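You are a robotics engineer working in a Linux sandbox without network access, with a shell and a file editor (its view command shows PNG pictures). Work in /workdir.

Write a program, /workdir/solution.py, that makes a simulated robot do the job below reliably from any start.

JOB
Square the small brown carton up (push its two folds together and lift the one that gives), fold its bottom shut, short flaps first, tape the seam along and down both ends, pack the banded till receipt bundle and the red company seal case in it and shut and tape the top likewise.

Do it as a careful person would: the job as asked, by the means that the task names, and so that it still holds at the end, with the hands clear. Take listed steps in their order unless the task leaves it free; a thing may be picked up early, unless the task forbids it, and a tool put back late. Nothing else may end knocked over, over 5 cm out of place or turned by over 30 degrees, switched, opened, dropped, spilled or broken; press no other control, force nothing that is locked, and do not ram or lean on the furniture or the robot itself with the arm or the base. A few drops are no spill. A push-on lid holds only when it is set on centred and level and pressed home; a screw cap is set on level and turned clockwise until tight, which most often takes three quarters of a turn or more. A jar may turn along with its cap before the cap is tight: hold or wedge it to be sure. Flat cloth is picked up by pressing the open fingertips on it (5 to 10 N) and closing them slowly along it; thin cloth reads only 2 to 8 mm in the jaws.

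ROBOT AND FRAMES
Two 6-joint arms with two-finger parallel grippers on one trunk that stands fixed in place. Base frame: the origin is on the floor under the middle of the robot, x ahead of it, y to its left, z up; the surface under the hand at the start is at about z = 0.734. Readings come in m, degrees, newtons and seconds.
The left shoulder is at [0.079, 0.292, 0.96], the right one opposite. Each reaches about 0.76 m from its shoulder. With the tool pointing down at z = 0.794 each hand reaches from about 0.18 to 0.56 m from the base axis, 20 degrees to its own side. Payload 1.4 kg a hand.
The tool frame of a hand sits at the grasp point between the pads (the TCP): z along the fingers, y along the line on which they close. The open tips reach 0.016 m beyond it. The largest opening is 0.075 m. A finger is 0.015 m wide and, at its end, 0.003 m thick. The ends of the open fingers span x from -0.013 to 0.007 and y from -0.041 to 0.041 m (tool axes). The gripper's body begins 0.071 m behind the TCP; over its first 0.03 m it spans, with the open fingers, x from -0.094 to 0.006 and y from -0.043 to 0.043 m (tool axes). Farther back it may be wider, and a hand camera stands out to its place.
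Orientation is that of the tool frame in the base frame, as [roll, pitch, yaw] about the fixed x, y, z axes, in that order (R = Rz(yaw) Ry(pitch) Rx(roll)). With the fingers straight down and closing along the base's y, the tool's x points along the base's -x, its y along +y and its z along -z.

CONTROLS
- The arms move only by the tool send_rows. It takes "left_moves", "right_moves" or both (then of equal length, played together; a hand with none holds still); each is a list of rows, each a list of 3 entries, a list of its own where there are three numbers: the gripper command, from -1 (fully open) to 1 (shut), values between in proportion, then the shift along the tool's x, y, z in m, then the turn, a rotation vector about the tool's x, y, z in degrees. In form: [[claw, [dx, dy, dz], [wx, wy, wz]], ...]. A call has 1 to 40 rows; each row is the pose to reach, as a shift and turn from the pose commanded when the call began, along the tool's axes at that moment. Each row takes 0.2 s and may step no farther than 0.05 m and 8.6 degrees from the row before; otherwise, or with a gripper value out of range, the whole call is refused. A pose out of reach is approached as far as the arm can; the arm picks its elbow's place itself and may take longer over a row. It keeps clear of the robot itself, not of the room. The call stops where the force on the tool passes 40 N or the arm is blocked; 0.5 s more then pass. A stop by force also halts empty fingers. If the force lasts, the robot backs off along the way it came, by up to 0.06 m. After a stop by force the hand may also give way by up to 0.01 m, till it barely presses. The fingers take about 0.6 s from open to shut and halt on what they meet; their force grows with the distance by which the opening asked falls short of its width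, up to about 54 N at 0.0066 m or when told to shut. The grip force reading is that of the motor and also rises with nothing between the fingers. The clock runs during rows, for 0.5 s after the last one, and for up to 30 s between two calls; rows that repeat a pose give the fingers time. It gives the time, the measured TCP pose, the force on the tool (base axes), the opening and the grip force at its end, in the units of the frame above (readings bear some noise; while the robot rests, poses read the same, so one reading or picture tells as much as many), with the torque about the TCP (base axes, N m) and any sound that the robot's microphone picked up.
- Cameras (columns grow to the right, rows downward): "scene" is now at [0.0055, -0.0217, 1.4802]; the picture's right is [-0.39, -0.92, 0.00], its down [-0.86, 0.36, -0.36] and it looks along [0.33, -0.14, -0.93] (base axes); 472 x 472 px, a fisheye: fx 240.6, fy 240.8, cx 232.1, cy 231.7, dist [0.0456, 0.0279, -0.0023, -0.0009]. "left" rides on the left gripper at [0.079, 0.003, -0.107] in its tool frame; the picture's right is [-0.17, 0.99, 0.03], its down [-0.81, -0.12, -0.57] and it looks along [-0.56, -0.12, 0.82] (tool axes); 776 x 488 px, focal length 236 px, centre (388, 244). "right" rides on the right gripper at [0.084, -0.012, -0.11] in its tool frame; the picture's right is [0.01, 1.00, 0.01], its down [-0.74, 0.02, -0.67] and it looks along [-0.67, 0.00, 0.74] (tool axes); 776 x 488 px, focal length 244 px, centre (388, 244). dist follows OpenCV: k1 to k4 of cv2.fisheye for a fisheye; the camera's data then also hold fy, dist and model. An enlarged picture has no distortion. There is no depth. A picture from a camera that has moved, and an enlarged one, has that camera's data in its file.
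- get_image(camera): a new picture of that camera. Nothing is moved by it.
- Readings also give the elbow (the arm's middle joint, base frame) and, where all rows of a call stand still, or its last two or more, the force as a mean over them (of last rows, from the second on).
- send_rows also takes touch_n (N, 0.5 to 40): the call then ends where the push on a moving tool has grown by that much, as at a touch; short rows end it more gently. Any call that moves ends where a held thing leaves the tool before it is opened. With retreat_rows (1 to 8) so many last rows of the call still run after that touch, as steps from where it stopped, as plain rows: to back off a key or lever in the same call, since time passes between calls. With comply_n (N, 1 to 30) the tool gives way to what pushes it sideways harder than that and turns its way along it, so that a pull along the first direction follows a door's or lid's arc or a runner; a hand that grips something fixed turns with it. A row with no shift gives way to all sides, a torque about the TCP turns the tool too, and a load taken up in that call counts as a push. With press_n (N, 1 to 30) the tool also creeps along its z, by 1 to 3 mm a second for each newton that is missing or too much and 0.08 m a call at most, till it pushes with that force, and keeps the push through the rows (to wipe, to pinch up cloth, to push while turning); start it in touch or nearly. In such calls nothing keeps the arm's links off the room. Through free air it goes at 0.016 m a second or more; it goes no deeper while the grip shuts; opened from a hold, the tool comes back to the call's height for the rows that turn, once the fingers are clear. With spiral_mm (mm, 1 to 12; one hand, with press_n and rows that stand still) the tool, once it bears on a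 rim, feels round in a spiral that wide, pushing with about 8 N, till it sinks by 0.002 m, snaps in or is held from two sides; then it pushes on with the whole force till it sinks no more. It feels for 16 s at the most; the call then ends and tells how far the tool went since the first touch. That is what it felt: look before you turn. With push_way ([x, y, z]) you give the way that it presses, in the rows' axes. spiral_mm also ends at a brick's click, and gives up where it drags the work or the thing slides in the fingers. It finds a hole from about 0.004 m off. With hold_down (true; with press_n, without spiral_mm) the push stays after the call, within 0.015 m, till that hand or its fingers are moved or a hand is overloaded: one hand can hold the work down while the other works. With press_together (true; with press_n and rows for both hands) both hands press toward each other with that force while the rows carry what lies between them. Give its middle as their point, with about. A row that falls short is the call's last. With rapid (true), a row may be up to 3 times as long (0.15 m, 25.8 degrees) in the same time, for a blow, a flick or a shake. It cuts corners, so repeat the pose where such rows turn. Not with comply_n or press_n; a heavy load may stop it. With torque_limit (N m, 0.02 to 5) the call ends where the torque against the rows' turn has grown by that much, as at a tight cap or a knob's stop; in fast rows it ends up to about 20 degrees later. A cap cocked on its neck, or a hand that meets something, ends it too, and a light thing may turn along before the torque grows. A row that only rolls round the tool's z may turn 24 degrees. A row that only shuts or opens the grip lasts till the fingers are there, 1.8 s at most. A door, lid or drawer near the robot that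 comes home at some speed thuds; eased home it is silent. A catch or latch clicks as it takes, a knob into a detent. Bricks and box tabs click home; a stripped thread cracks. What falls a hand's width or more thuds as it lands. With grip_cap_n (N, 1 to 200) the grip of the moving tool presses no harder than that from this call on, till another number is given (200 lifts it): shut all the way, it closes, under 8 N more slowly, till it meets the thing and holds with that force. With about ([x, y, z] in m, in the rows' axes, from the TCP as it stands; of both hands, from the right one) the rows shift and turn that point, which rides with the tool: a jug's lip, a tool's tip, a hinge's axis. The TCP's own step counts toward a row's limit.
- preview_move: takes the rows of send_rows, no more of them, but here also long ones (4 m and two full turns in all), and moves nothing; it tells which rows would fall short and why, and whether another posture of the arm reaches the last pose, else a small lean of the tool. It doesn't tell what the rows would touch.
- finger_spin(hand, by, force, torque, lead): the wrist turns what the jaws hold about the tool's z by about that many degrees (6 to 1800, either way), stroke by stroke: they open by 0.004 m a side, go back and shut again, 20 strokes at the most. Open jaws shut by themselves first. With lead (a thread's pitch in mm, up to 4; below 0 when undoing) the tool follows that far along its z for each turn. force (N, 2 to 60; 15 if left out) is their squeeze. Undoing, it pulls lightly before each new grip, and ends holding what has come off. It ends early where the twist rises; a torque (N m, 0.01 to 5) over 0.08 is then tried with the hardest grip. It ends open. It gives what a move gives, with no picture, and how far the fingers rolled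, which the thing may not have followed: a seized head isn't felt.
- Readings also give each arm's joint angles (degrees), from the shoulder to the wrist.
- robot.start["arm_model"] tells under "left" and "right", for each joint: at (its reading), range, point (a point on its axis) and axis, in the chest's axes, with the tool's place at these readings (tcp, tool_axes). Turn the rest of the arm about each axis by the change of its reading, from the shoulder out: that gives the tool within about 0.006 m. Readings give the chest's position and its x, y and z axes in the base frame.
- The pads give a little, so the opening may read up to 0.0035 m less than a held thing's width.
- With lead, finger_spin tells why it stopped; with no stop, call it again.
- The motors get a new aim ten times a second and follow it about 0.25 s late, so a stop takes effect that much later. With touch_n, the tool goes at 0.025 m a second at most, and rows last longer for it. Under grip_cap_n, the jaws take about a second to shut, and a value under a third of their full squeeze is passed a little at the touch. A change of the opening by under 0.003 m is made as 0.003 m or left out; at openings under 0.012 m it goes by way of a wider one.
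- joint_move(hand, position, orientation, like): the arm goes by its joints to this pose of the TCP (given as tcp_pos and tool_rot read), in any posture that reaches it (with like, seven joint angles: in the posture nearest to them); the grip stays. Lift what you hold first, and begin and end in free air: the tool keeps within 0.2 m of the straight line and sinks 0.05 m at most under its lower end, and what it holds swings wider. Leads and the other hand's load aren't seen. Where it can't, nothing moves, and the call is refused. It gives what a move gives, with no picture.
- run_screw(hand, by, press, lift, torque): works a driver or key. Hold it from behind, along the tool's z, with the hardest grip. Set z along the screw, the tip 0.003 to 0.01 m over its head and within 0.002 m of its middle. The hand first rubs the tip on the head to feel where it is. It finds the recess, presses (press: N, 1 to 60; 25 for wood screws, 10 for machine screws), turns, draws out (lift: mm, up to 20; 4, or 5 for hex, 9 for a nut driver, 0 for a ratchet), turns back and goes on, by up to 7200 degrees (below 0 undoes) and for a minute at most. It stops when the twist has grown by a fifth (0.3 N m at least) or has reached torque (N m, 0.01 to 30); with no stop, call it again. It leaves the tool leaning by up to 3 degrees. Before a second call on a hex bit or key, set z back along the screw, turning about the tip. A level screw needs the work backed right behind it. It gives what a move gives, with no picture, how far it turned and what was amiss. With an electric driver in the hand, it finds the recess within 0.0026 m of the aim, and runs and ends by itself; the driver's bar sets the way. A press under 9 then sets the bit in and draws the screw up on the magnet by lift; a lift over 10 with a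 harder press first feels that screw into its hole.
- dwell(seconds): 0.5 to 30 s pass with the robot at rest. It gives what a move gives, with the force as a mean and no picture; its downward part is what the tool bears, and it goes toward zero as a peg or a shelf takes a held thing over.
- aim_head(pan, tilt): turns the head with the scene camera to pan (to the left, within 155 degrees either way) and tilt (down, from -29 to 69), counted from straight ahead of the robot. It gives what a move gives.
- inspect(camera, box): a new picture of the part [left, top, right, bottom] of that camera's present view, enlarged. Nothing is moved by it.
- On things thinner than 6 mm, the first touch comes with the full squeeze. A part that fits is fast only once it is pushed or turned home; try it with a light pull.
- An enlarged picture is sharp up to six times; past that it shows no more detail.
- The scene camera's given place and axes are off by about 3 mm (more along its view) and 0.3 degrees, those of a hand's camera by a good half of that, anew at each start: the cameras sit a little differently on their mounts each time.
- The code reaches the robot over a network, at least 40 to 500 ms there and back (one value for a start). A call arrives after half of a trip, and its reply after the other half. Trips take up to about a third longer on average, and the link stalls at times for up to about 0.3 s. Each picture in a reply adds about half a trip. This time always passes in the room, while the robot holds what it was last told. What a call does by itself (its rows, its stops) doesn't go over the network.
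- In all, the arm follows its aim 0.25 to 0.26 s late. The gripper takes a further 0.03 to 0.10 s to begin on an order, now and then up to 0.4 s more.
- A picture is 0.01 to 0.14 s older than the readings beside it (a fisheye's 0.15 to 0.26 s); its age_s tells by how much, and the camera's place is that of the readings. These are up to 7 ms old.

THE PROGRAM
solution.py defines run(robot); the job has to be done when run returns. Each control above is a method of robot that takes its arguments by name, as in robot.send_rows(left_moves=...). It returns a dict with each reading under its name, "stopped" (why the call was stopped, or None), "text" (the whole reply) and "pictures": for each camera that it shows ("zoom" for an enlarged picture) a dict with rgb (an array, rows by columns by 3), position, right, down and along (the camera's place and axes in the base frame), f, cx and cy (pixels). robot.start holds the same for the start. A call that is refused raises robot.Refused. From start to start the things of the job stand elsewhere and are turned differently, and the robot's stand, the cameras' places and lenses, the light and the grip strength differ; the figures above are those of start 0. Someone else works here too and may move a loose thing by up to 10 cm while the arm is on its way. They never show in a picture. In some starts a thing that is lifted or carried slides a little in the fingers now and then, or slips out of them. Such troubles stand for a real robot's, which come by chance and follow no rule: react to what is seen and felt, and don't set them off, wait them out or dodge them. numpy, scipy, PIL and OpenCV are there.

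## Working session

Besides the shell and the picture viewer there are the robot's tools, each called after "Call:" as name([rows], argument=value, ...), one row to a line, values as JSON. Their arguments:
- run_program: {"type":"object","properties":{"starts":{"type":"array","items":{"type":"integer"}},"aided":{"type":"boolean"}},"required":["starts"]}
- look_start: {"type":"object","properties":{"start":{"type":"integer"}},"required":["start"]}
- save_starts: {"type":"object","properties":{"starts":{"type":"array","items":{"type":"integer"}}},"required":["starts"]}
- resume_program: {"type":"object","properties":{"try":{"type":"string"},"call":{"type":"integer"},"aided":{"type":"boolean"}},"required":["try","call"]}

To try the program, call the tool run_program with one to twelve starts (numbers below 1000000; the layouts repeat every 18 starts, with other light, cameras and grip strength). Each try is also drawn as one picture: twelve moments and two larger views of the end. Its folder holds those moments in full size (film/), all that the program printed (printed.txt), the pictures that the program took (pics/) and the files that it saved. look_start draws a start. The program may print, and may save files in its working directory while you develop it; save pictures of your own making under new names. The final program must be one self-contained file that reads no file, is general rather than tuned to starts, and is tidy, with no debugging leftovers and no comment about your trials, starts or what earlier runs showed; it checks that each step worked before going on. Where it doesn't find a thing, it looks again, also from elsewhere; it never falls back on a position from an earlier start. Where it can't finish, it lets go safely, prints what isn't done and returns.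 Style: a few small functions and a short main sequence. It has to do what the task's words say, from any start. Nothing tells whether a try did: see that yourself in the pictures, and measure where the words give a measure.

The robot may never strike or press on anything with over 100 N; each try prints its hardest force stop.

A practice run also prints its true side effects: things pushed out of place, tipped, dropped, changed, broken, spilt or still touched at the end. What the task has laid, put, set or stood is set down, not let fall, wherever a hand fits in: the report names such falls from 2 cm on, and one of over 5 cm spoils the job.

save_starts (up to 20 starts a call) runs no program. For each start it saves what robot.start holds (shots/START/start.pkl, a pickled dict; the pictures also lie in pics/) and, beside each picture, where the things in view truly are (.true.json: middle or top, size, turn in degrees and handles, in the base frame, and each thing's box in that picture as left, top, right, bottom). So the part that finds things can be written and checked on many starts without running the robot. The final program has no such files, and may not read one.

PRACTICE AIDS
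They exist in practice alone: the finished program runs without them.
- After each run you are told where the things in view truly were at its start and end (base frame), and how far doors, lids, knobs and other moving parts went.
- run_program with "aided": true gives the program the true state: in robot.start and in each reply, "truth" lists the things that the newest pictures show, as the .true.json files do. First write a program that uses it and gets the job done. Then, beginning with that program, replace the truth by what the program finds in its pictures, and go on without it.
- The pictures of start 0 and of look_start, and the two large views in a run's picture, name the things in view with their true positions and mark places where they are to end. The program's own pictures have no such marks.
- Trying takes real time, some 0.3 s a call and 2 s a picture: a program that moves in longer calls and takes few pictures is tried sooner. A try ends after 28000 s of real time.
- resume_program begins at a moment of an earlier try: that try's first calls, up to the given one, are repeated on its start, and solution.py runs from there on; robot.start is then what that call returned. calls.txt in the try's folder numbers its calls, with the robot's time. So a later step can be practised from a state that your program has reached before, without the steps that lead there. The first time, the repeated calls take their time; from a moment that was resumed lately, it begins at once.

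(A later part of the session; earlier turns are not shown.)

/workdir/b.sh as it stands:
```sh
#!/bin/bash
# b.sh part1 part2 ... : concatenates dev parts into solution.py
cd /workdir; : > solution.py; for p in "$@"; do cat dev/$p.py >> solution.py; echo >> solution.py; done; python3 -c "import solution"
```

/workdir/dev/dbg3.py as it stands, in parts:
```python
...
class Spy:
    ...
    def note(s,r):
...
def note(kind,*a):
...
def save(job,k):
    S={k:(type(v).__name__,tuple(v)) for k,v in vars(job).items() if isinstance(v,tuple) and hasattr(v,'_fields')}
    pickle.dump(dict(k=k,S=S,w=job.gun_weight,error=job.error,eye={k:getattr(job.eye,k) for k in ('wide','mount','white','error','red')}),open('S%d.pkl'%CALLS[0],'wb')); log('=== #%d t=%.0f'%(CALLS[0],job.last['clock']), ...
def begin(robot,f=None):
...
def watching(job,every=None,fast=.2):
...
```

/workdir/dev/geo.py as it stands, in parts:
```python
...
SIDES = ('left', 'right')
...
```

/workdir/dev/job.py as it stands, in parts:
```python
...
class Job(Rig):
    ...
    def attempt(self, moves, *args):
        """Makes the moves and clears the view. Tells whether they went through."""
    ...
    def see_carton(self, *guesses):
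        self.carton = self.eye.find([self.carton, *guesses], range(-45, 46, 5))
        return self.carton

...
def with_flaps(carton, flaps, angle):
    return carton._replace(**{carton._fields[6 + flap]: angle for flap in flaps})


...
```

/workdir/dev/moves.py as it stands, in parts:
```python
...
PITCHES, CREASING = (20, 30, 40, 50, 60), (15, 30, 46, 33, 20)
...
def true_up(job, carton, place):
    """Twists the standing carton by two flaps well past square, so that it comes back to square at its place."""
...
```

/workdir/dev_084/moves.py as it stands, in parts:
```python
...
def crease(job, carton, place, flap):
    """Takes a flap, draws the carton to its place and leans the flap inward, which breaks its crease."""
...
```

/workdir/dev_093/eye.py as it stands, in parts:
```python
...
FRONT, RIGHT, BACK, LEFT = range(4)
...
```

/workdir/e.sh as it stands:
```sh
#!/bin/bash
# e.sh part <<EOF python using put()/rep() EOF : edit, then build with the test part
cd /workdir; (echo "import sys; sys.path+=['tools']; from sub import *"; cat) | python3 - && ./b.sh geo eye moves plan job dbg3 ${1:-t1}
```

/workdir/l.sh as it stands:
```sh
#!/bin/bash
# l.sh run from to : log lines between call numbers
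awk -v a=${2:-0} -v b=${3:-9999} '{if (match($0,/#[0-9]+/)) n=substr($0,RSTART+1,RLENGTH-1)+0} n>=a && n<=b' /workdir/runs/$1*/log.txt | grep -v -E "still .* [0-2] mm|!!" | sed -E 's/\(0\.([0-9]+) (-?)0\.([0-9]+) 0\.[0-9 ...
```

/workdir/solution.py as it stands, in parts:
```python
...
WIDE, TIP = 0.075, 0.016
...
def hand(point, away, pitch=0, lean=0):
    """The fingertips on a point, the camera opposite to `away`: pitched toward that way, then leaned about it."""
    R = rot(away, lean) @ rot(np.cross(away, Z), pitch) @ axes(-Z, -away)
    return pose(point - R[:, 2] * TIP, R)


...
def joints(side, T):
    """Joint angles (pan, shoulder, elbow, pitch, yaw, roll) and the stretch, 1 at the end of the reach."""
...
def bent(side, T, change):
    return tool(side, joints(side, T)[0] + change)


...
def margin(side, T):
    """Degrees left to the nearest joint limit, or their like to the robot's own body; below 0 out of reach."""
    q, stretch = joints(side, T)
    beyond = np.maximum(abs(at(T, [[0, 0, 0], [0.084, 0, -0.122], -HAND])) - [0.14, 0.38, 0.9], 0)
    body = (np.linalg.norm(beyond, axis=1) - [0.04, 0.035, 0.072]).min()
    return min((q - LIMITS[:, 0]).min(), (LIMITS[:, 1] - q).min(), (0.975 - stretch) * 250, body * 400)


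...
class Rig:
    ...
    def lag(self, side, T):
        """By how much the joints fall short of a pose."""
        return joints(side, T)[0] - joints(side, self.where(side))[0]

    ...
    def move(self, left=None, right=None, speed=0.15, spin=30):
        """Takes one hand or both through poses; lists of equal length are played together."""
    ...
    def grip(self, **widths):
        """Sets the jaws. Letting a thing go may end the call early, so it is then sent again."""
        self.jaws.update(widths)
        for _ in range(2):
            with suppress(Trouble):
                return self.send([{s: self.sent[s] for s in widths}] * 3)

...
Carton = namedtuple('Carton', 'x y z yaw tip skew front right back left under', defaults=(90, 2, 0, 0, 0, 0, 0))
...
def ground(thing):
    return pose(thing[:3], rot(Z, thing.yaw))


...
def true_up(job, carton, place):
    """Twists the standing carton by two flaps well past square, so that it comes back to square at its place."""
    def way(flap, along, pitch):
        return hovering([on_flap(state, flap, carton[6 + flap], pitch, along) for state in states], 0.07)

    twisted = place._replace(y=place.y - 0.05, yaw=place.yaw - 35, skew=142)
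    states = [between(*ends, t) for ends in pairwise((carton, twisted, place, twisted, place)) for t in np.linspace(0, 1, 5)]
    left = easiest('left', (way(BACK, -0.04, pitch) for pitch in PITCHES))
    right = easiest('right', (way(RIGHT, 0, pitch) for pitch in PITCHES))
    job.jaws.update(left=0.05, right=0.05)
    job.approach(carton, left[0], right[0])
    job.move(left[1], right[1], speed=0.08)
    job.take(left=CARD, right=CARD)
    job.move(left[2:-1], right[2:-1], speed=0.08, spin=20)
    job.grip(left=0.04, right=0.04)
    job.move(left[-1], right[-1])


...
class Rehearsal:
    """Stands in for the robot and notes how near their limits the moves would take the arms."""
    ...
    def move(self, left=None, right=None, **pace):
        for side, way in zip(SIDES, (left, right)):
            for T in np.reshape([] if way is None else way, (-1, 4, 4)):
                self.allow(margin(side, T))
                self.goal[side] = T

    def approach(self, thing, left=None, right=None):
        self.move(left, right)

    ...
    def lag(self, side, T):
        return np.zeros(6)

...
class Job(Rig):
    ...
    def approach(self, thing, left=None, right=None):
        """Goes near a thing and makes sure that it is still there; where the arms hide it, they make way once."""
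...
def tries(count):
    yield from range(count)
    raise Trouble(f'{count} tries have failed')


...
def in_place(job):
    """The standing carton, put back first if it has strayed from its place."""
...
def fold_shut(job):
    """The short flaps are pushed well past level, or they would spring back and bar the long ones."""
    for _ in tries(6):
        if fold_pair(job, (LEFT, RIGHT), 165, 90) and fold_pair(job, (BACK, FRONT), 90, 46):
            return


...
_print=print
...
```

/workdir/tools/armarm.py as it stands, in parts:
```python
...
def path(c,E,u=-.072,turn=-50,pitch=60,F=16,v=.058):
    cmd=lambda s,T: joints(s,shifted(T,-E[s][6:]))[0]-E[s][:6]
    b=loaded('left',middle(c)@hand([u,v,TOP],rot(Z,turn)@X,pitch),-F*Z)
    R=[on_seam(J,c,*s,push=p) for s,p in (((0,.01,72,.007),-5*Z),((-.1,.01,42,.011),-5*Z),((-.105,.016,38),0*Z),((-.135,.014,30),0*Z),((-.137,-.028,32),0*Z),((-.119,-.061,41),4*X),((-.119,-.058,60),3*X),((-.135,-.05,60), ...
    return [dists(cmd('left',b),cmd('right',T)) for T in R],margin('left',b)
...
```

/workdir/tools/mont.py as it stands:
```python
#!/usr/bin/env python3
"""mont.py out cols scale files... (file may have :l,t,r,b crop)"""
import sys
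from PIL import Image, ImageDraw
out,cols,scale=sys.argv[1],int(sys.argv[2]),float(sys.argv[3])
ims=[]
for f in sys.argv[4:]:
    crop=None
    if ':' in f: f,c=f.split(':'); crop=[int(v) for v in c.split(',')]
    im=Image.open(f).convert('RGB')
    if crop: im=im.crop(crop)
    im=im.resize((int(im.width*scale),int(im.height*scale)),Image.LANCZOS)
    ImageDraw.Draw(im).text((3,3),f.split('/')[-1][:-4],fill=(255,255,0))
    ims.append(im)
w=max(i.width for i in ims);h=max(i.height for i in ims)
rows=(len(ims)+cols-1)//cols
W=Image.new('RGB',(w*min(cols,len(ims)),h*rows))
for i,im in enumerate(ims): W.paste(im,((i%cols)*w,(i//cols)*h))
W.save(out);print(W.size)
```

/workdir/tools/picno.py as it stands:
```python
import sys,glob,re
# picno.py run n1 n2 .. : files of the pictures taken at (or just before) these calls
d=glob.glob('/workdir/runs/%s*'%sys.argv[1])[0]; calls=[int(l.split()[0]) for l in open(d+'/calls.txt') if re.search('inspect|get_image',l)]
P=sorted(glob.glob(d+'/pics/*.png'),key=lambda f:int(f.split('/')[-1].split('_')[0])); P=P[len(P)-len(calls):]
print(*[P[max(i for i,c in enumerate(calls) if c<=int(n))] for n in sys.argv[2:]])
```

```bash
cd /workdir && cat p.sh; ./p.sh 3 0.6 097_start18 307 317 326 327 351 376; sed -n 300,352p runs/097_start18/calls.txt | cut -c1-140
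```

```text
#!/bin/bash
# p.sh cols scale run calls.. : montage of the pictures at these calls
cd /workdir; c=$1; s=$2; shift 2; tools/mont.py /tmp/m.png $c $s $(python3 tools/picno.py "$@")
(849, 566)
300 724.6 s send_rows
301 727.7 s send_rows
302 727.9 s inspect
303 731.6 s send_rows
304 734.0 s send_rows
305 736.7 s send_rows
306 742.6 s send_rows
307 742.8 s inspect
308 743.2 s inspect
309 748.1 s send_rows
310 748.3 s inspect
311 750.6 s send_rows
312 752.3 s send_rows
313 757.4 s send_rows
314 758.9 s send_rows
315 760.6 s send_rows
316 765.5 s send_rows
317 765.7 s inspect
318 770.8 s send_rows
319 771.0 s inspect
320 773.2 s send_rows
321 774.7 s send_rows
322 779.8 s send_rows
323 781.7 s send_rows
324 783.6 s send_rows
325 788.4 s send_rows
326 788.6 s inspect
327 789.0 s inspect
328 794.9 s send_rows
329 795.1 s inspect
330 797.4 s send_rows
331 798.9 s send_rows
332 800.2 s send_rows
333 801.8 s send_rows
334 803.3 s send_rows
335 804.8 s send_rows
336 806.3 s send_rows
337 807.8 s send_rows
338 809.4 s send_rows
339 811.1 s send_rows
340 812.4 s send_rows
341 813.8 s send_rows
342 819.3 s send_rows
343 821.2 s send_rows
344 822.1 s joint_move
345 823.9 s send_rows
346 827.0 s send_rows
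347 827.9 s joint_move
348 829.0 s send_rows
349 832.1 s send_rows
350 837.0 s send_rows
351 837.2 s inspect
352 837.6 s inspect
```

View /tmp/m.png

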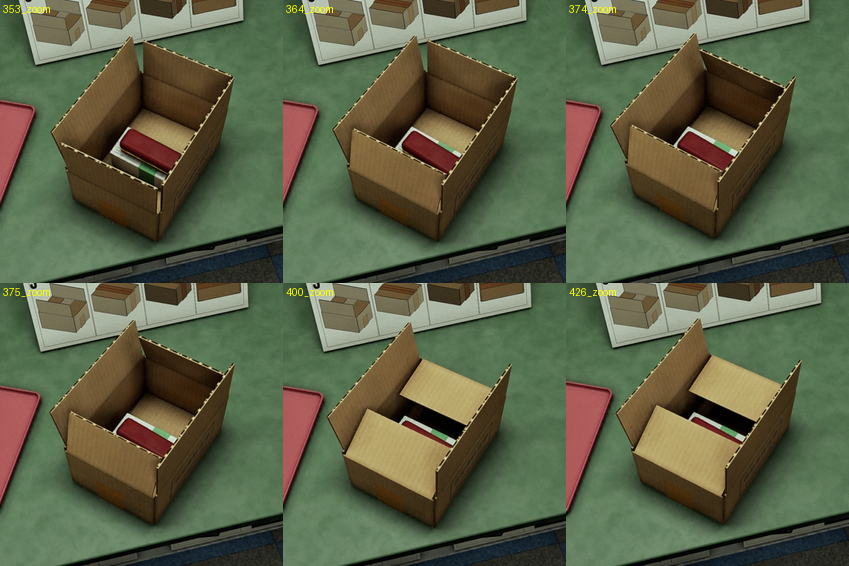

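```bash
cd /workdir && for d in runs/09[457]_*; do echo $d $(grep " item" $d/log.txt | tail -1 | sed 's/array//g; s/  */ /g'); done; cat tools/picno.py; ls runs/097_start18/pics | sed -n 700,712p
```

```text
runs/094_start10 item ('banded', ([ 2., -3., 17.]), 92.0, 0) ('red co', ([ 1., -3., 52.]), 89.0, 0)
runs/094_start13 item ('banded', ([ 5., -10., 17.]), 89.0, 0) ('red co', ([ 2., -3., 50.]), 89.0, 0)
runs/094_start14 item ('banded', ([ 3., -6., 18.]), 91.0, 0) ('red co', ([ 1., -3., 54.]), 88.0, 0)
runs/094_start15 item ('banded', ([ 2., -1., 16.]), 93.0, 0) ('red co', ([-4., -0., 50.]), 90.0, 0)
runs/094_start3 item ('banded', ([ 5., -1., 17.]), 92.0, 0) ('red co', ([ 1., 0., 52.]), 88.0, 0)
runs/094_start5 item ('banded', ([ 2., -5., 17.]), 92.0, 0) ('red co', ([ 5., -7., 54.]), 88.0, 0)
runs/094_start7
runs/094_start9 item ('banded', ([ 1., -1., 17.]), 93.0, 0) ('red co', ([-1., -3., 51.]), 90.0, 0)
runs/095_start16 item ('banded', ([ 2., -2., 18.]), 93.0, 0) ('red co', ([ 5., -9., 53.]), 87.0, 0)
runs/095_start20 item ('banded', ([ 2., -6., 16.]), 94.0, 0) ('red co', ([ 1., -8., 50.]), 93.0, 0)
runs/095_start24 item ('banded', ([ 4., -4., 16.]), 92.0, 0) ('red co', ([ 4., -2., 50.]), 91.0, 0)
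runs/095_start25 item ('banded', ([ 6., -8., 20.]), 91.0, 4) ('red co', ([ 5., -12., 56.]), 87.0, 4)
runs/095_start31 item ('banded', ([ 4., -11., 22.]), 94.0, 90) ('red co', ([ 2., 1., 61.]), 89.0, 0)
runs/095_start35 item ('banded', ([ 1., -3., 17.]), 94.0, 0) ('red co', ([-3., -1., 50.]), 91.0, 0)
runs/097_start18 item ('banded', ([ 6., -8., 20.]), 90.0, 4) ('red co', ([ 2., -6., 57.]), 89.0, 4)
runs/097_start26 item ('banded', ([ 1., -8., 18.]), 89.0, 4) ('red co', ([-5., 1., 54.]), 89.0, 4)
runs/097_start38 item ('banded', ([ 2., -3., 16.]), 92.0, 0) ('red co', ([-1., -3., 50.]), 94.0, 0)
runs/097_start42 item ('banded', ([ 7., -11., 15.]), 93.0, 4) ('red co', ([11., -6., 50.]), 91.0, 4)
runs/097_start49 item ('banded', ([ 5., -5., 17.]), 88.0, 0) ('red co', ([ 2., -1., 50.]), 91.0, 0)
runs/097_start53 item ('banded', ([ 2., -1., 17.]), 93.0, 0) ('red co', ([-1., -2., 50.]), 93.0, 0)
import sys,glob,re
# picno.py run n1 n2 .. : files of the pictures taken at (or just before) these calls
d=glob.glob('/workdir/runs/%s*'%sys.argv[1])[0]; calls=[int(l.split()[0]) for l in open(d+'/calls.txt') if re.search('inspect|get_image',l)]
P=sorted(glob.glob(d+'/pics/*.png'),key=lambda f:int(f.split('/')[-1].split('_')[0])); P=P[len(P)-len(calls):]
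print(*[P[max(i for i,c in enumerate(calls) if c<=int(n))] for n in sys.argv[2:]])
```

```bash
cd /workdir && cat > /tmp/c.py <<'E'
import sys,subprocess,cv2,numpy as np
for run,calls in (('097_start18',[307,308,310,317,319,326,327,329,351,352,376,401]),):
    fs=subprocess.check_output(['python3','tools/picno.py',run,*map(str,calls)]).decode().split()
    ims=[]
    for c,f in zip(calls,fs):
        im=cv2.imread(f)[190:330,160:330]; im=cv2.resize(im,None,fx=1.8,fy=1.8,interpolation=cv2.INTER_CUBIC); cv2.putText(im,str(c),(5,15),0,.5,(0,255,255)); ims.append(im)
    cv2.imwrite('/tmp/m.png',np.vstack([np.hstack(ims[i:i+4]) for i in (0,4,8)]))
E
python3 /tmp/c.py
```

```text
(no output)
```

View /tmp/m.png

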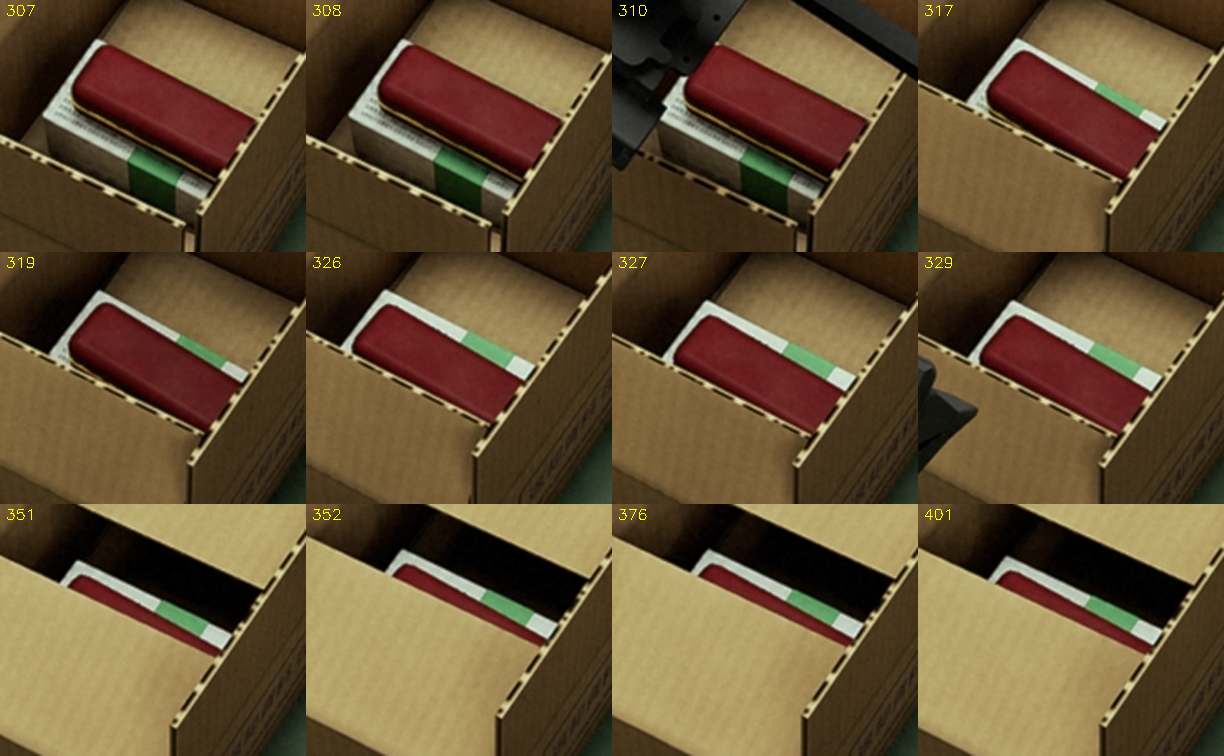

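```bash
cd /workdir && cat > dev/t2.py <<'E'
def run(robot):
    global watch
    job=begin(robot,'097_start18/S308.pkl'); w=watch
    def watch(job,label='',sides=SIDES): w(job,label,sides); note('item')
    for _ in range(3): watch(job); job.robot.dwell(seconds=10)
    watching(job,2)
    for flap in (LEFT,RIGHT):
        job.attempt(draw, job.carton, job.standing, flap, CREASING); job.carton = with_flaps(job.carton, [flap], CREASING[-1]); job.see_carton()
    save(job,9)
E
./e.sh t2 </dev/null
```

```text
(no output)
```

Call:
resume_program(try="097_start18", call=308, aided=true)

```text
start 18: the program ran to its end; ended at 831 s after 41 calls; force stops 0; side effects: none; picture: runs/098_start18/film.png
truly, at the start (base frame, m): small brown carton middle [0.494, -0.112, 0.736], turned -79.0 degrees; banded till receipt bundle middle [0.491, 0.178, 0.761], turned 153.0 degrees; small brown carton inside top [0.45, -0.12, 0.813], turned -79.0 degrees; red company seal case middle [0.581, 0.116, 0.753], turned -116.0 degrees; small brown carton back bottom flap middle [0.434, -0.276, 0.745], turned to 0.0 degrees (shut 90.0, open 0.0); small brown carton front bottom flap middle [0.406, -0.128, 0.736], turned to 0.0 degrees (shut 90.0, open 0.0); small brown carton left bottom flap middle [0.405, -0.098, 0.742], turned to 0.0 degrees (shut 90.0, open 0.0); small brown carton back wall middle [0.521, -0.259, 0.745], turned to 178.0 degrees (shut 90.0, open 0.0); small brown carton left wall middle [0.488, -0.082, 0.742], turned to 2.0 degrees (shut 90.0, open 0.0); red tape gun middle [0.486, -0.45, 0.763], turned 31.0 degrees; small brown carton back top flap middle [0.609, -0.243, 0.745], turned to 0.0 degrees (shut 90.0, open 0.0);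 small brown carton left top flap middle [0.572, -0.067, 0.742], turned to 0.0 degrees (shut 90.0, open 0.0); small brown carton front top flap middle [0.581, -0.095, 0.736], turned to 0.0 degrees (shut 90.0, open 0.0); outgoing goods tray middle [0.558, 0.192, 0.741], turned -117.0 degrees
truly, at the end (base frame, m): small brown carton middle [0.498, -0.086, 0.787], turned -48.0 degrees; banded till receipt bundle middle [0.436, -0.145, 0.76], turned -137.0 degrees; small brown carton inside top [0.441, -0.138, 0.742], turned -48.0 degrees; red company seal case middle [0.43, -0.135, 0.797], turned -140.0 degrees; red tape gun middle [0.44, -0.595, 0.763], turned 29.0 degrees; small brown carton back top flap middle [0.388, -0.193, 0.875], turned to 1.1 degrees (shut 90.0, open 0.0)
truly, parts that move: small brown carton back bottom flap turns from 90 (shut) to 0 (open) degrees: 0 at the start, -13.9 to 90.6 on the way, 90.3 at the end; small brown carton front bottom flap turns from 90 (shut) to 0 (open) degrees: 0 at the start, -2.9 to 90.4 on the way, 90.3 at the end; small brown carton left bottom flap turns from 90 (shut) to 0 (open) degrees: 0 at the start, 0 to 162.7 on the way, 91.5 at the end; small brown carton back wall turns from 90 (shut) to 0 (open) degrees: 178 at the start, 45.2 to 178 on the way, 92.5 at the end; small brown carton left wall turns from 90 (shut) to 0 (open) degrees: 2 at the start, 2 to 134.8 on the way, 87.5 at the end; small brown carton back top flap turns from 90 (shut) to 0 (open) degrees: 0 at the start, 0 to 2.4 on the way, 1.1 at the end; small brown carton left top flap turns from 90 (shut) to 0 (open) degrees: 0 at the start, -1.4 to 44.2 on the way, 18.9 at the end; small brown carton front top flap turns from 90 (shut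) to 0 (open) degrees: 0 at the start, -13.5 to 4.3 on the way, -11.2 at the end
```

```bash
cd /workdir && ./l.sh 098 | sed 's/array//g'
```

```text
 #312 l e[0 0 0] F[0 0 0] r e[0 0 0] F[0 0 0] op 58.4 74.9 
 item ('banded', ([ 6., -8., 20.]), 90.0, 4) ('red co', ([ 2., -6., 57.]), 89.0, 4)
 #314 l e[0 0 0] F[0 0 0] r e[0 0 0] F[0 0 0] op 58.4 74.9 
 item ('banded', ([ 6., -8., 20.]), 90.0, 4) ('red co', ([ 2., -6., 57.]), 89.0, 4)
 #316 l e[0 0 0] F[0 0 0] r e[0 0 0] F[0 0 0] op 58.4 74.9 
 item ('banded', ([ 6., -8., 20.]), 90.0, 4) ('red co', ([ 2., -6., 57.]), 89.0, 4)
 #321 r e[-3 0 -1] F[0 1 3] op 49.8 FTF=-11 RW=88 [ 0.432 -0.146 0.787] y-46.0
 item ('banded', ([ 6., -8., 20.]), 90.0, 4) ('red co', ([ 2., -6., 57.]), 89.0, 4)
 #324 r e[-1 -1 -1] F[-9 -2 -2] op 2.6 FTF=-11 LTF=14 RW=88 [ 0.432 -0.145 0.787] y-48.0
 item ('banded', ([ 6., -8., 20.]), 89.0, 4) ('red co', ([-2., -6., 57.]), 88.0, 4)
 #326 r e[2 0 0] F[-9 2 1] op 2.6 FTF=-11 LTF=44 RW=88 [ 0.435 -0.145 0.787] y-48.0
 item ('banded', ([ 5., -8., 20.]), 89.0, 4) ('red co', ([-2., -7., 57.]), 88.0, 4)
 #328 r e[-1 -1 1] F[8 2 1] op 2.6 FTF=-11 LTF=19 RW=88 [ 0.432 -0.145 0.787] y-47.0
 item ('banded', ([ 5., -9., 20.]), 89.0, 4) ('red co', ([-2., -6., 57.]), 88.0, 4)
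 #331 r e[-3 3 0] F[ 4 1 -1] op 34.7 FTF=-11 LTF=19 RW=88 [ 0.432 -0.145 0.787] y-47.0
 item ('banded', ([ 5., -9., 20.]), 89.0, 4) ('red co', ([-2., -6., 57.]), 88.0, 4)
 #333 see 0.92 (424 -140 -47 0 90 1 -0 -11 20 90) | 
 #337 r e[-2 2 1] F[0 1 3] op 49.5 FTF=-11 LTF=19 RW=88 [ 0.432 -0.145 0.787] y-47.0
 item ('banded', ([ 5., -9., 20.]), 89.0, 4) ('red co', ([-2., -6., 57.]), 88.0, 4)
 #340 r e[-3 0 2] F[9 1 2] op 2.6 FTF=-11 LTF=19 RTF=14 RW=88 [ 0.434 -0.138 0.787] y-48.0
 item ('banded', ([ 3., -8., 19.]), 92.0, 0) ('red co', ([-10., -6., 56.]), 88.0, 0)
 #342 r e[-2 2 0] F[-1 0 6] op 2.6 FTF=-11 LTF=19 LW=88 [ 0.438 -0.137 0.787] y-47.0
 item ('banded', ([ 2., -8., 18.]), 91.0, 0) ('red co', ([-10., -6., 55.]), 87.0, 0)
 #344 r e[ 2 -1 1] F[-9 -3 -2] op 2.6 FTF=-11 LTF=19 RTF=21 RW=88 [ 0.443 -0.141 0.787] y-48.0
 item ('banded', ([ 2., -8., 18.]), 91.0, 0) ('red co', ([-10., -6., 56.]), 88.0, 0)
 #347 r e[ 3 -3 0] F[-9 -3 -4] op 34.7 FTF=-11 LTF=19 RTF=21 RW=88 [ 0.443 -0.14 0.787] y-48.0
 item ('banded', ([ 2., -8., 18.]), 91.0, 0) ('red co', ([-10., -6., 55.]), 88.0, 0)
 #349 see 0.90 (435 -136 -48 0 90 1 20 -11 20 90) | 
=== #349 t=831 9 fold_shut
```

```bash
cd /workdir
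cat > dev/t2.py <<'E'
def run(robot):
    global watch
    job=begin(robot,'097_start18/S308.pkl'); w=watch
    def watch(job,label='',sides=SIDES): w(job,label,sides); note('item')
    crease(job,(LEFT,RIGHT)); mv=job.move
    watching(job,1); centre_goods(job); job.move=mv; fold_shut(job); watch(job)
E
./e.sh t2 <<'E'
rep('moves','''def hold_shut(job, carton):''','''def centre(job, carton):
    """Shuts the jaws once on the upper of the goods, in the middle of the carton."""
    over, down = (ground(carton) @ hand([0, -0.031, height], Y, -10) for height in (0.2, 0.064))
    job.jaws['right'] = WIDE
    job.approach(carton, right=over)
    job.move(right=bent('right', down, job.lag('right', over)), speed=0.07)
    job.grip(right=0)
    job.grip(right=WIDE)
    job.move(right=over, speed=0.1)


def hold_shut(job, carton):''')
put('job','''def fold_pair(job, flaps, push_to, rest):
    """Pushes two facing flaps in. Tells whether that has worked."""
    done = crease(job, flaps) and job.attempt(fold, in_place(job), flaps, push_to)
    job.carton = with_flaps(job.carton, flaps if done else [], rest)
    job.see_carton()
    return done
''')
rep('job','''def fold_pair(''','''def crease(job, flaps):
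    """Breaks the creases of those flaps that still stand upright. Tells whether that has worked."""
    for flap in flaps:
        if job.carton[6 + flap] < 13:
            if job.attempt(draw, job.carton, job.standing, flap, CREASING):
                job.carton = with_flaps(job.carton, [flap], CREASING[-1])
            if job.see_carton()[6 + flap] < 13:
                return False
    return True


def fold_pair(''','''def return_gun(job):''','''def centre_goods(job):
    """Creasing the short flaps shakes the goods, and off the middle they would bar one of them."""
    for _ in tries(5):
        if crease(job, (LEFT, RIGHT)) and job.attempt(centre, in_place(job)):
            return


def return_gun(job):''',"""'fold the top shut': [fold_shut]""","""'fold the top shut': [centre_goods, fold_shut]""")
E
cat > /tmp/c.py <<'E'
from solution import *
from solution import _print
for x,y,yaw in ((.43,-.14,-45),(.40,-.14,-45),(.46,-.14,-45),(.43,-.17,-45),(.41,-.17,-52),(.39,-.17,-38),(.45,-.11,-45)):
    c=Carton(x,y,.734,yaw,0,90,under=90)
    _print(x,y,yaw,[(round(margin('right',T)),joints('right',T)[0].round()) for T in (ground(c) @ hand([0, -0.031, h], Y, p) for h,p in ((0.2,-10),(.2,0), (0.064,-10)))])
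E
python3 /tmp/c.py 2>&1 || PYTHONPATH=$PYTHONPATH:. python3 /tmp/c.py
```

```text
0.43 -0.14 -45 [(-5, array([ 25.,  45.,  52.,  93.,  -3., -19.])), (10, array([ 24.,  33.,  69.,  78.,   0., -21.])), (23, array([ 25.,  50.,  75.,  65.,  -3., -19.]))]
0.4 -0.14 -45 [(1, array([ 27.,  37.,  65.,  87.,  -3., -17.])), (13, array([ 26.,  26.,  79.,  75.,   0., -19.])), (28, array([ 27.,  44.,  86.,  60.,  -3., -17.]))]
0.46 -0.14 -45 [(-16, array([ 24.,  58.,  27., 104.,  -4., -21.])), (5, array([ 22.,  41.,  56.,  83.,   0., -23.])), (16, array([ 24.,  56.,  62.,  71.,  -4., -21.]))]
0.43 -0.17 -45 [(-2, array([ 22.,  41.,  59.,  90.,  -4., -23.])), (11, array([ 20.,  30.,  73.,  77.,   0., -25.])), (26, array([ 22.,  47.,  80.,  62.,  -4., -23.]))]
0.41 -0.17 -52 [(1, array([ 22.,  36.,  66.,  87.,  -3., -16.])), (14, array([ 21.,  26.,  80.,  74.,   0., -17.])), (28, array([ 22.,  43.,  86.,  60.,  -3., -16.]))]
0.39 -0.17 -38 [(5, array([ 25.,  30.,  76.,  83.,  -5., -27.])), (16, array([ 23.,  21.,  86.,  72.,   0., -29.])), (32, array([ 25.,  39.,  94.,  56.,  -5., -27.]))]
0.45 -0.11 -45 [(-23, array([ 28.,  65.,  14., 111.,  -3., -17.])), (4, array([ 27.,  42.,  54.,  84.,   0., -18.])), (13, array([ 28.,  58.,  60.,  72.,  -3., -17.]))]
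```

```bash
cd /workdir && ./e.sh t2 <<'E'
rep('moves','''hand([0, -0.031, height], Y, -10) for height in (0.2, 0.064))''','''hand([0, -0.031, height], Y, pitch) for height, pitch in ((0.21, 8), (0.064, -10)))''')
E
```

```text
(no output)
```

Call:
resume_program(try="097_start18", call=308, aided=true)

```text
start 18: the program ran to its end; ended at 929 s after 86 calls; force stops 0; side effects: none; picture: runs/099_start18/film.png
truly, at the start (base frame, m): small brown carton middle [0.494, -0.112, 0.736], turned -79.0 degrees; banded till receipt bundle middle [0.491, 0.178, 0.761], turned 153.0 degrees; small brown carton inside top [0.45, -0.12, 0.813], turned -79.0 degrees; red company seal case middle [0.581, 0.116, 0.753], turned -116.0 degrees; small brown carton back bottom flap middle [0.434, -0.276, 0.745], turned to 0.0 degrees (shut 90.0, open 0.0); small brown carton front bottom flap middle [0.406, -0.128, 0.736], turned to 0.0 degrees (shut 90.0, open 0.0); small brown carton left bottom flap middle [0.405, -0.098, 0.742], turned to 0.0 degrees (shut 90.0, open 0.0); small brown carton back wall middle [0.521, -0.259, 0.745], turned to 178.0 degrees (shut 90.0, open 0.0); small brown carton left wall middle [0.488, -0.082, 0.742], turned to 2.0 degrees (shut 90.0, open 0.0); red tape gun middle [0.486, -0.45, 0.763], turned 31.0 degrees; small brown carton back top flap middle [0.609, -0.243, 0.745], turned to 0.0 degrees (shut 90.0, open 0.0); small brown carton left top flap middle [0.572, -0.067, 0.742], turned to 0.0 degrees (shut 90.0, open 0.0); small brown carton front top flap middle [0.581, -0.095, 0.736], turned to 0.0 degrees (shut 90.0, open 0.0); outgoing goods tray middle [0.558, 0.192, 0.741], turned -117.0 degrees
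truly, at the end (base frame, m): small brown carton middle [0.489, -0.091, 0.787], turned -45.0 degrees; banded till receipt bundle middle [0.43, -0.152, 0.76], turned -133.0 degrees; red company seal case middle [0.43, -0.15, 0.797], turned -134.0 degrees; red tape gun middle [0.44, -0.595, 0.763], turned 29.0 degrees
truly, parts that move: small brown carton back bottom flap turns from 90 (shut) to 0 (open) degrees: 0 at the start, 0 to 90.4 on the way, 90.3 at the end; small brown carton front bottom flap turns from 90 (shut) to 0 (open) degrees: 0 at the start, 0 to 90.3 on the way, 90.1 at the end; small brown carton left bottom flap turns from 90 (shut) to 0 (open) degrees: 0 at the start, 0 to 91.5 on the way, 91.5 at the end; small brown carton back wall turns from 90 (shut) to 0 (open) degrees: 178 at the start, 92.5 to 178 on the way, 92.5 at the end; small brown carton left wall turns from 90 (shut) to 0 (open) degrees: 2 at the start, 2 to 87.5 on the way, 87.5 at the end; small brown carton back top flap turns from 90 (shut) to 0 (open) degrees: 0 at the start, -1.2 to 85.2 on the way, 46.5 at the end; small brown carton left top flap turns from 90 (shut) to 0 (open) degrees: 0 at the start, -1.3 to 162.4 on the way, 94.8 at the end; small brown carton front top flap turns from 90 (shut) to 0 (open) degrees: 0 at the start, -11.2 to 90.4 on the way, 51 at the end
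```

```bash
cd /workdir && ./l.sh 099 | sed 's/array//g'
```

```text
 #320 see 0.90 (426 -140 -47 0 90 0 -0 -11 20 90) | 
 #329 see 0.88 (432 -135 -48 0 90 1 19 -11 20 90) | 
 #330 see 0.89 (432 -135 -48 0 90 1 19 -11 20 90) | 
 #334 r e[2 2 0] F[-10 -6 0] op 74.6 FTF=-11 LTF=18 RTF=18 RW=88 [ 0.44 -0.14 0.787] y-48.0
 item ('banded', ([ 1., -8., 18.]), 92.0, 0) ('red co', ([-13., -7., 55.]), 88.0, 0)
 #338 r e[3 2 4] F[-2 1 -3] op 74.9 FTF=-11 LTF=18 RTF=18 RW=88 [ 0.44 -0.14 0.787] y-48.0
 item ('banded', ([ 1., -8., 18.]), 92.0, 0) ('red co', ([ 0., -7., 55.]), 91.0, 0)
 #340 see 0.89 (432 -135 -48 0 90 1 18 -11 20 90) | 
 tips [-98. -22. 14.] [ 99. -21. 16.] aim [-95. -22. 14.] lead [-2. 0. -1.] [1. 2. 0.]
 #357 see 0.90 (431 -127 -47 0 90 0 90 -11 90 90) | 
 #366 see 0.88 (430 -143 -46 0 90 0 90 18 90 90) | 
 #375 see 0.90 (430 -143 -45 0 90 16 90 18 90 90) | BTF=18
 #376 see 0.90 (430 -143 -45 0 90 16 90 18 90 90) | BTF=18
 tips [-26. 26. 51.] [-21. -24. 55.] aim [-22. 27. 53.] lead [1. 2. 0.] [2. 1. 0.]
 #393 see 0.82 (430 -143 -45 0 90 43 90 46 90 90) | 
 #394 l e[-2 1 1] F[4 4 4] r e[ 0 -2 -3] F[ 0 4 -5] op 0.0 0.0 
 item ('banded', ([ 1., -8., 18.]), 92.0, 0) ('red co', ([ 0., -7., 55.]), 91.0, 0)
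```

```bash
cd /workdir; ./e.sh all <<'E'
rep('plan','''    true_up(job, place._replace(skew=60), place)''','''    centre(job, place)
    true_up(job, place._replace(skew=60), place)''')
E
./l.sh 097_start42 60 130; cat tools/planmap.py; python3 tools/planmap.py runs/097_start42/P.pkl runs/097_start53/P.pkl | tail
```

```text
 survey 0.88 (484 -285 -116) {'left': array([-0.287, 1.248, -0.433, 2.666, 1.168, -0.956, 0.009, -0.002, 0.001]), 'right': array([ 0.587, 0.321, 0.607, 1.202, -0.986, 1.3
 #67 see 0.92 (519 -589 20) | 
 #68 see 1.00 (483 -285 -116 90 2 0 0 0 0 0) | 
 place 1 (430 -160 -45)
 place 3 (400 -270 -100)
 place 2 (420 -670 10)
 #69 see 0.94 (519 -589 20) | 
 weight 5.1 r e[-16 5 -26] F[-1 -1 -9]
 weight 5.4 r e[-15 5 -27] F[-1 -1 -9]
 #84 see 0.93 (419 -668 11) | ([0.423, -0.666, 0.765], 10.0, 0)
=== #84 t=186 1 square_up
 #85 see 1.00 (483 -285 -116 90 2 0 0 0 0 0) | 
 #90 see 0.95 (428 -270 -98 90 2 0 0 0 0 0) | BW=178 [ 0.433 -0.267 0.742] y-98.0 t0
 #95 see 0.98 (419 -273 -103 90 2 0 0 0 0 0) | BW=178 [ 0.424 -0.27 0.742] y-103.0 t0
 square 13 [-194. -7. -1.] [164. -8. 53.] span 361 lag 39
 square 15 [-193. -7. -1.] [162. -10. 54.] span 359 lag 45
 square 17 [-192. -7. -0.] [157. -13. 54.] span 354 lag 47
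 #107 see 0.86 (430 -286 -100 90 56 0 0 0 0 0) | BW=125 [ 0.434 -0.283 0.801] y-100.0 t0
=== #107 t=252 2 stand
 #108 see 0.92 (430 -286 -100 90 56 0 0 0 0 0) | BW=125 [ 0.434 -0.283 0.801] y-100.0 t0
 #118 see 0.83 (431 -165 -43 0 53 0 0 -8 1 0) | 
=== #118 t=281 3 make_true
 #119 see 0.83 (430 -165 -43 0 53 0 0 -8 1 0) | 
#124 PUSHED ds tray [ 2. 18. 0.] -4.0 since 123
#124 PUSHED bundle [ 0. 22. 0.] -5.0 since 123
#124 PUSHED al case [-1. 14. 0.] -5.0 since 123
 #129 see 0.82 (433 -163 -44 0 88 0 0 -7 1 0) | 
=== #129 t=313 4 fold_shut
import sys; sys.path[:0]=['/workdir','/workdir/tools']
import solution
from solution import *
from solution import _print
M={}
_bp=solution.best_place
def bp(wish,turns,room,top,taken,moves):
    M.setdefault('top',top); M.setdefault('taken',taken.copy()); r=_bp(wish,turns,room,top,taken,moves); M.setdefault('P',[]).append((r,room)); return r
solution.best_place=bp
solution.note=lambda k,*a: _print('  %.0f'%a[0][0],short(a[0][1][:4]),end='') if k=='place' else None
ims=[]
for f in sys.argv[1:]:
    M.clear(); P=pickle.load(open(f,'rb')); t=time.time(); _print(f[5:-6],end=''); c=Carton(*P['carton']); plan(P['p'],c,Gun(*P['gun'])); _print('  %.0f s'%(time.time()-t))
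    im=from_above(P['p'],P['p']['rgb'],c.z).copy()
    for m,col in [(M['top'],(255,255,255)),(M['taken'],(255,0,255))]+[(room_of(*a),col) for a,col in zip(M['P'],((255,255,0),(0,255,255),(0,0,255)))]:
        cv2.drawContours(im,cv2.findContours(np.uint8(m),cv2.RETR_LIST,cv2.CHAIN_APPROX_NONE)[0],-1,col,1)
    ims.append(cv2.resize(im[::-1,::-1],None,fx=1.3,fy=1.3))
ims+=[ims[0]*0]*(-len(ims)%3)
cv2.imwrite('/tmp/m.png',np.vstack([np.hstack(ims[i:i+3]) for i in range(0,len(ims),3)])[:,:,::-1])
097_start42  1 (0.430 -0.160 0.731 -45)  3 (0.400 -0.270 0.731 -100)  2 (0.420 -0.670 0.731 10)  45 s
097_start53  1 (0.420 -0.160 0.734 -45)  3 (0.400 -0.270 0.734 -100)  2 (0.420 -0.670 0.734 10)  48 s
```

View /tmp/m.png

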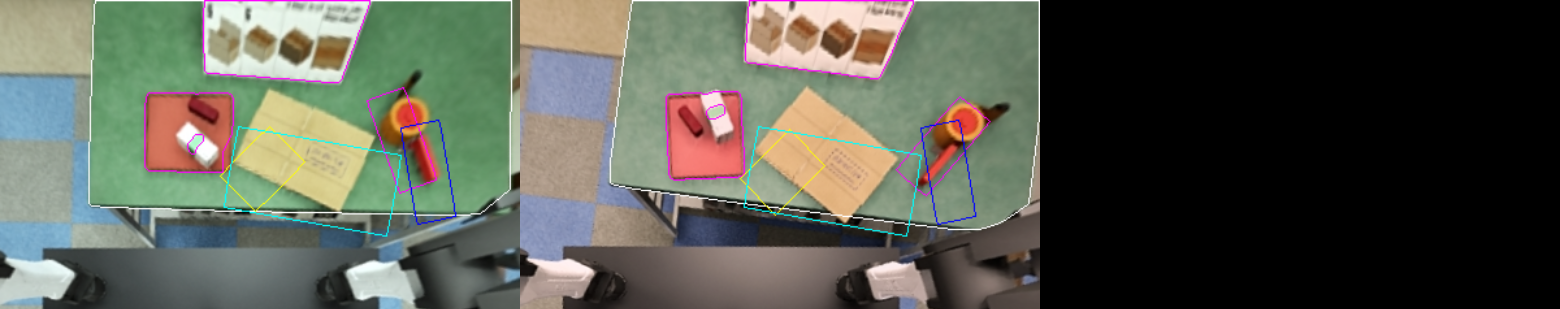

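```bash
cd /workdir && cat tools/limit.py; cat > /tmp/c.py <<'E'
import sys; sys.path[:0]=['/workdir','/workdir/tools']
import solution, inspect
from solution import *
from solution import _print
src=inspect.getsource(true_up)
for dx,dy in ((0,-.05),(-.02,-.05),(-.035,-.05),(0,-.07),(-.02,-.07)):
    ns=dict(vars(solution)); exec(src.replace('y=place.y - 0.05','x=place.x+%f,y=place.y+%f'%(dx,dy)),ns); o=[]
    for x,y,yaw in ((.43,-.14,-45),(.43,-.16,-45),(.42,-.16,-45),(.41,-.17,-45),(.44,-.13,-45),(.42,-.15,-47)):
        r=Rehearsal(-99); c=Carton(x,y,.734,yaw,0,90); ns['true_up'](r,c._replace(skew=55),c); o.append(round(r.ease))
    _print(dx,dy,o)
E
python3 /tmp/c.py; grep -h -m1 " place" runs/09[457]*/log.txt | sort | uniq -c
```

```text
import sys; sys.path[:0]=['/workdir','/workdir/tools']
from solution import *
from solution import _print
def why(side,T):
    q,st=joints(side,T); beyond = np.maximum(abs(at(T, [[0, 0, 0], [0.084, 0, -0.122], -HAND])) - [0.14, 0.38, 0.9], 0)
    m=np.r_[np.minimum(q-LIMITS[:,0],LIMITS[:,1]-q),(0.975-st)*250,(np.linalg.norm(beyond, axis=1) - [0.04, 0.035, 0.072])*400]
    return m.min(),(['J%d'%i for i in range(1,7)]+['stretch','btcp','bcam','bwrist'])[m.argmin()]
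class R(Rehearsal):
    def move(s,left=None,right=None,**k):
        f=[f for f in traceback.extract_stack() if f.name not in ('move','approach','roll','<lambda>')][-1]
        for side,w in zip(SIDES,(left,right)):
            if w is not None:
                w=np.reshape(w,(-1,4,4)); s.goal[side]=w[-1]; m=min(why(side,T) for T in w); s.L.append((round(m[0]),m[1],side[0],f.name,f.lineno))
    swing=move
def limits(fn,*a):
    r=R(-99); r.L=[]; fn(r,*a); seen=set(); o=[]
    for l in sorted(r.L):
        if l[1:4] not in seen and l[0]<9: seen.add(l[1:4]); o.append('%d %s %s %s:%d'%l)
    return '; '.join(o[:5])
if __name__=='__main__':
    for x,y,yaw in ((.43,-.12,-46),(.45,-.12,-46),(.43,-.14,-49),(.41,-.12,-46),(.43,-.1,-43)):
        p=Carton(x,y,.734,yaw,0,90); _print(x,y,yaw,'plane %.0f'%(300 * at(inv(ground(p)), BASE['left'])[1]),limits(work_standing,p))
    p=Carton(.43,-.12,.734,-46,0,90)
    for x,y,yaw in ((.43,-.12,-100),(.45,-.22,-90),(.41,-.16,-100)): _print(x,y,yaw,limits(work_lying,Carton(x,y,.734,yaw),p))
0 -0.05 [10, 10, 10, 10, 13, 12]
-0.02 -0.05 [10, 10, 10, 10, 13, 12]
-0.035 -0.05 [10, 10, 10, 10, 13, 12]
0 -0.07 [10, 10, 10, 10, 13, 12]
-0.02 -0.07 [10, 10, 10, 10, 13, 12]
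      1  place -0 (0.420 -0.140 0.730 -45)
      1  place -1 (0.440 -0.140 0.722 -45)
      1  place 0 (0.420 -0.150 0.731 -47)
      1  place 0 (0.420 -0.150 0.732 -45)
      1  place 1 (0.420 -0.160 0.734 -45)
      1  place 1 (0.430 -0.140 0.730 -45)
      1  place 1 (0.430 -0.160 0.731 -45)
      1  place 1 (0.430 -0.160 0.733 -45)
      1  place 1 (0.445 -0.130 0.721 -47)
      1  place 1 (0.445 -0.130 0.724 -47)
      1  place 1 (0.445 -0.130 0.726 -47)
      2  place 2 (0.430 -0.140 0.735 -45)
      1  place 2 (0.430 -0.140 0.736 -45)
      1  place 2 (0.445 -0.130 0.724 -47)
      1  place 3 (0.420 -0.140 0.739 -45)
      2  place 3 (0.425 -0.130 0.735 -47)
      1  place 3 (0.435 -0.130 0.734 -47)
      1  place 4 (0.425 -0.130 0.737 -47)
```

```bash
cd /workdir && ./e.sh all <<'E'
rep('moves','y=place.y - 0.05,','y=place.y - 0.075,')
E
cat > final.sh <<'E'
#!/bin/bash
# final.sh : builds the clean solution.py (no debug parts, no note calls)
cd /workdir; python3 - <<'P'
import re
text = '\n\n\n'.join(open(f'dev/{p}.py').read().strip('\n') for p in 'geo eye moves plan job'.split()) + '\n'
open('solution.py', 'w').write(re.sub(r'(?m)^ *note\(.*\n', '', text))
P
python3 -c "import solution"; python3 -m pyflakes solution.py 2>/dev/null; wc solution.py
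E
chmod +x final.sh; rm -rf dev_099; mkdir dev_099; cp dev/{geo,eye,moves,plan,job,dbg3}.py dev_099/; ./final.sh
```

```text
 1450  7688 63215 solution.py
```

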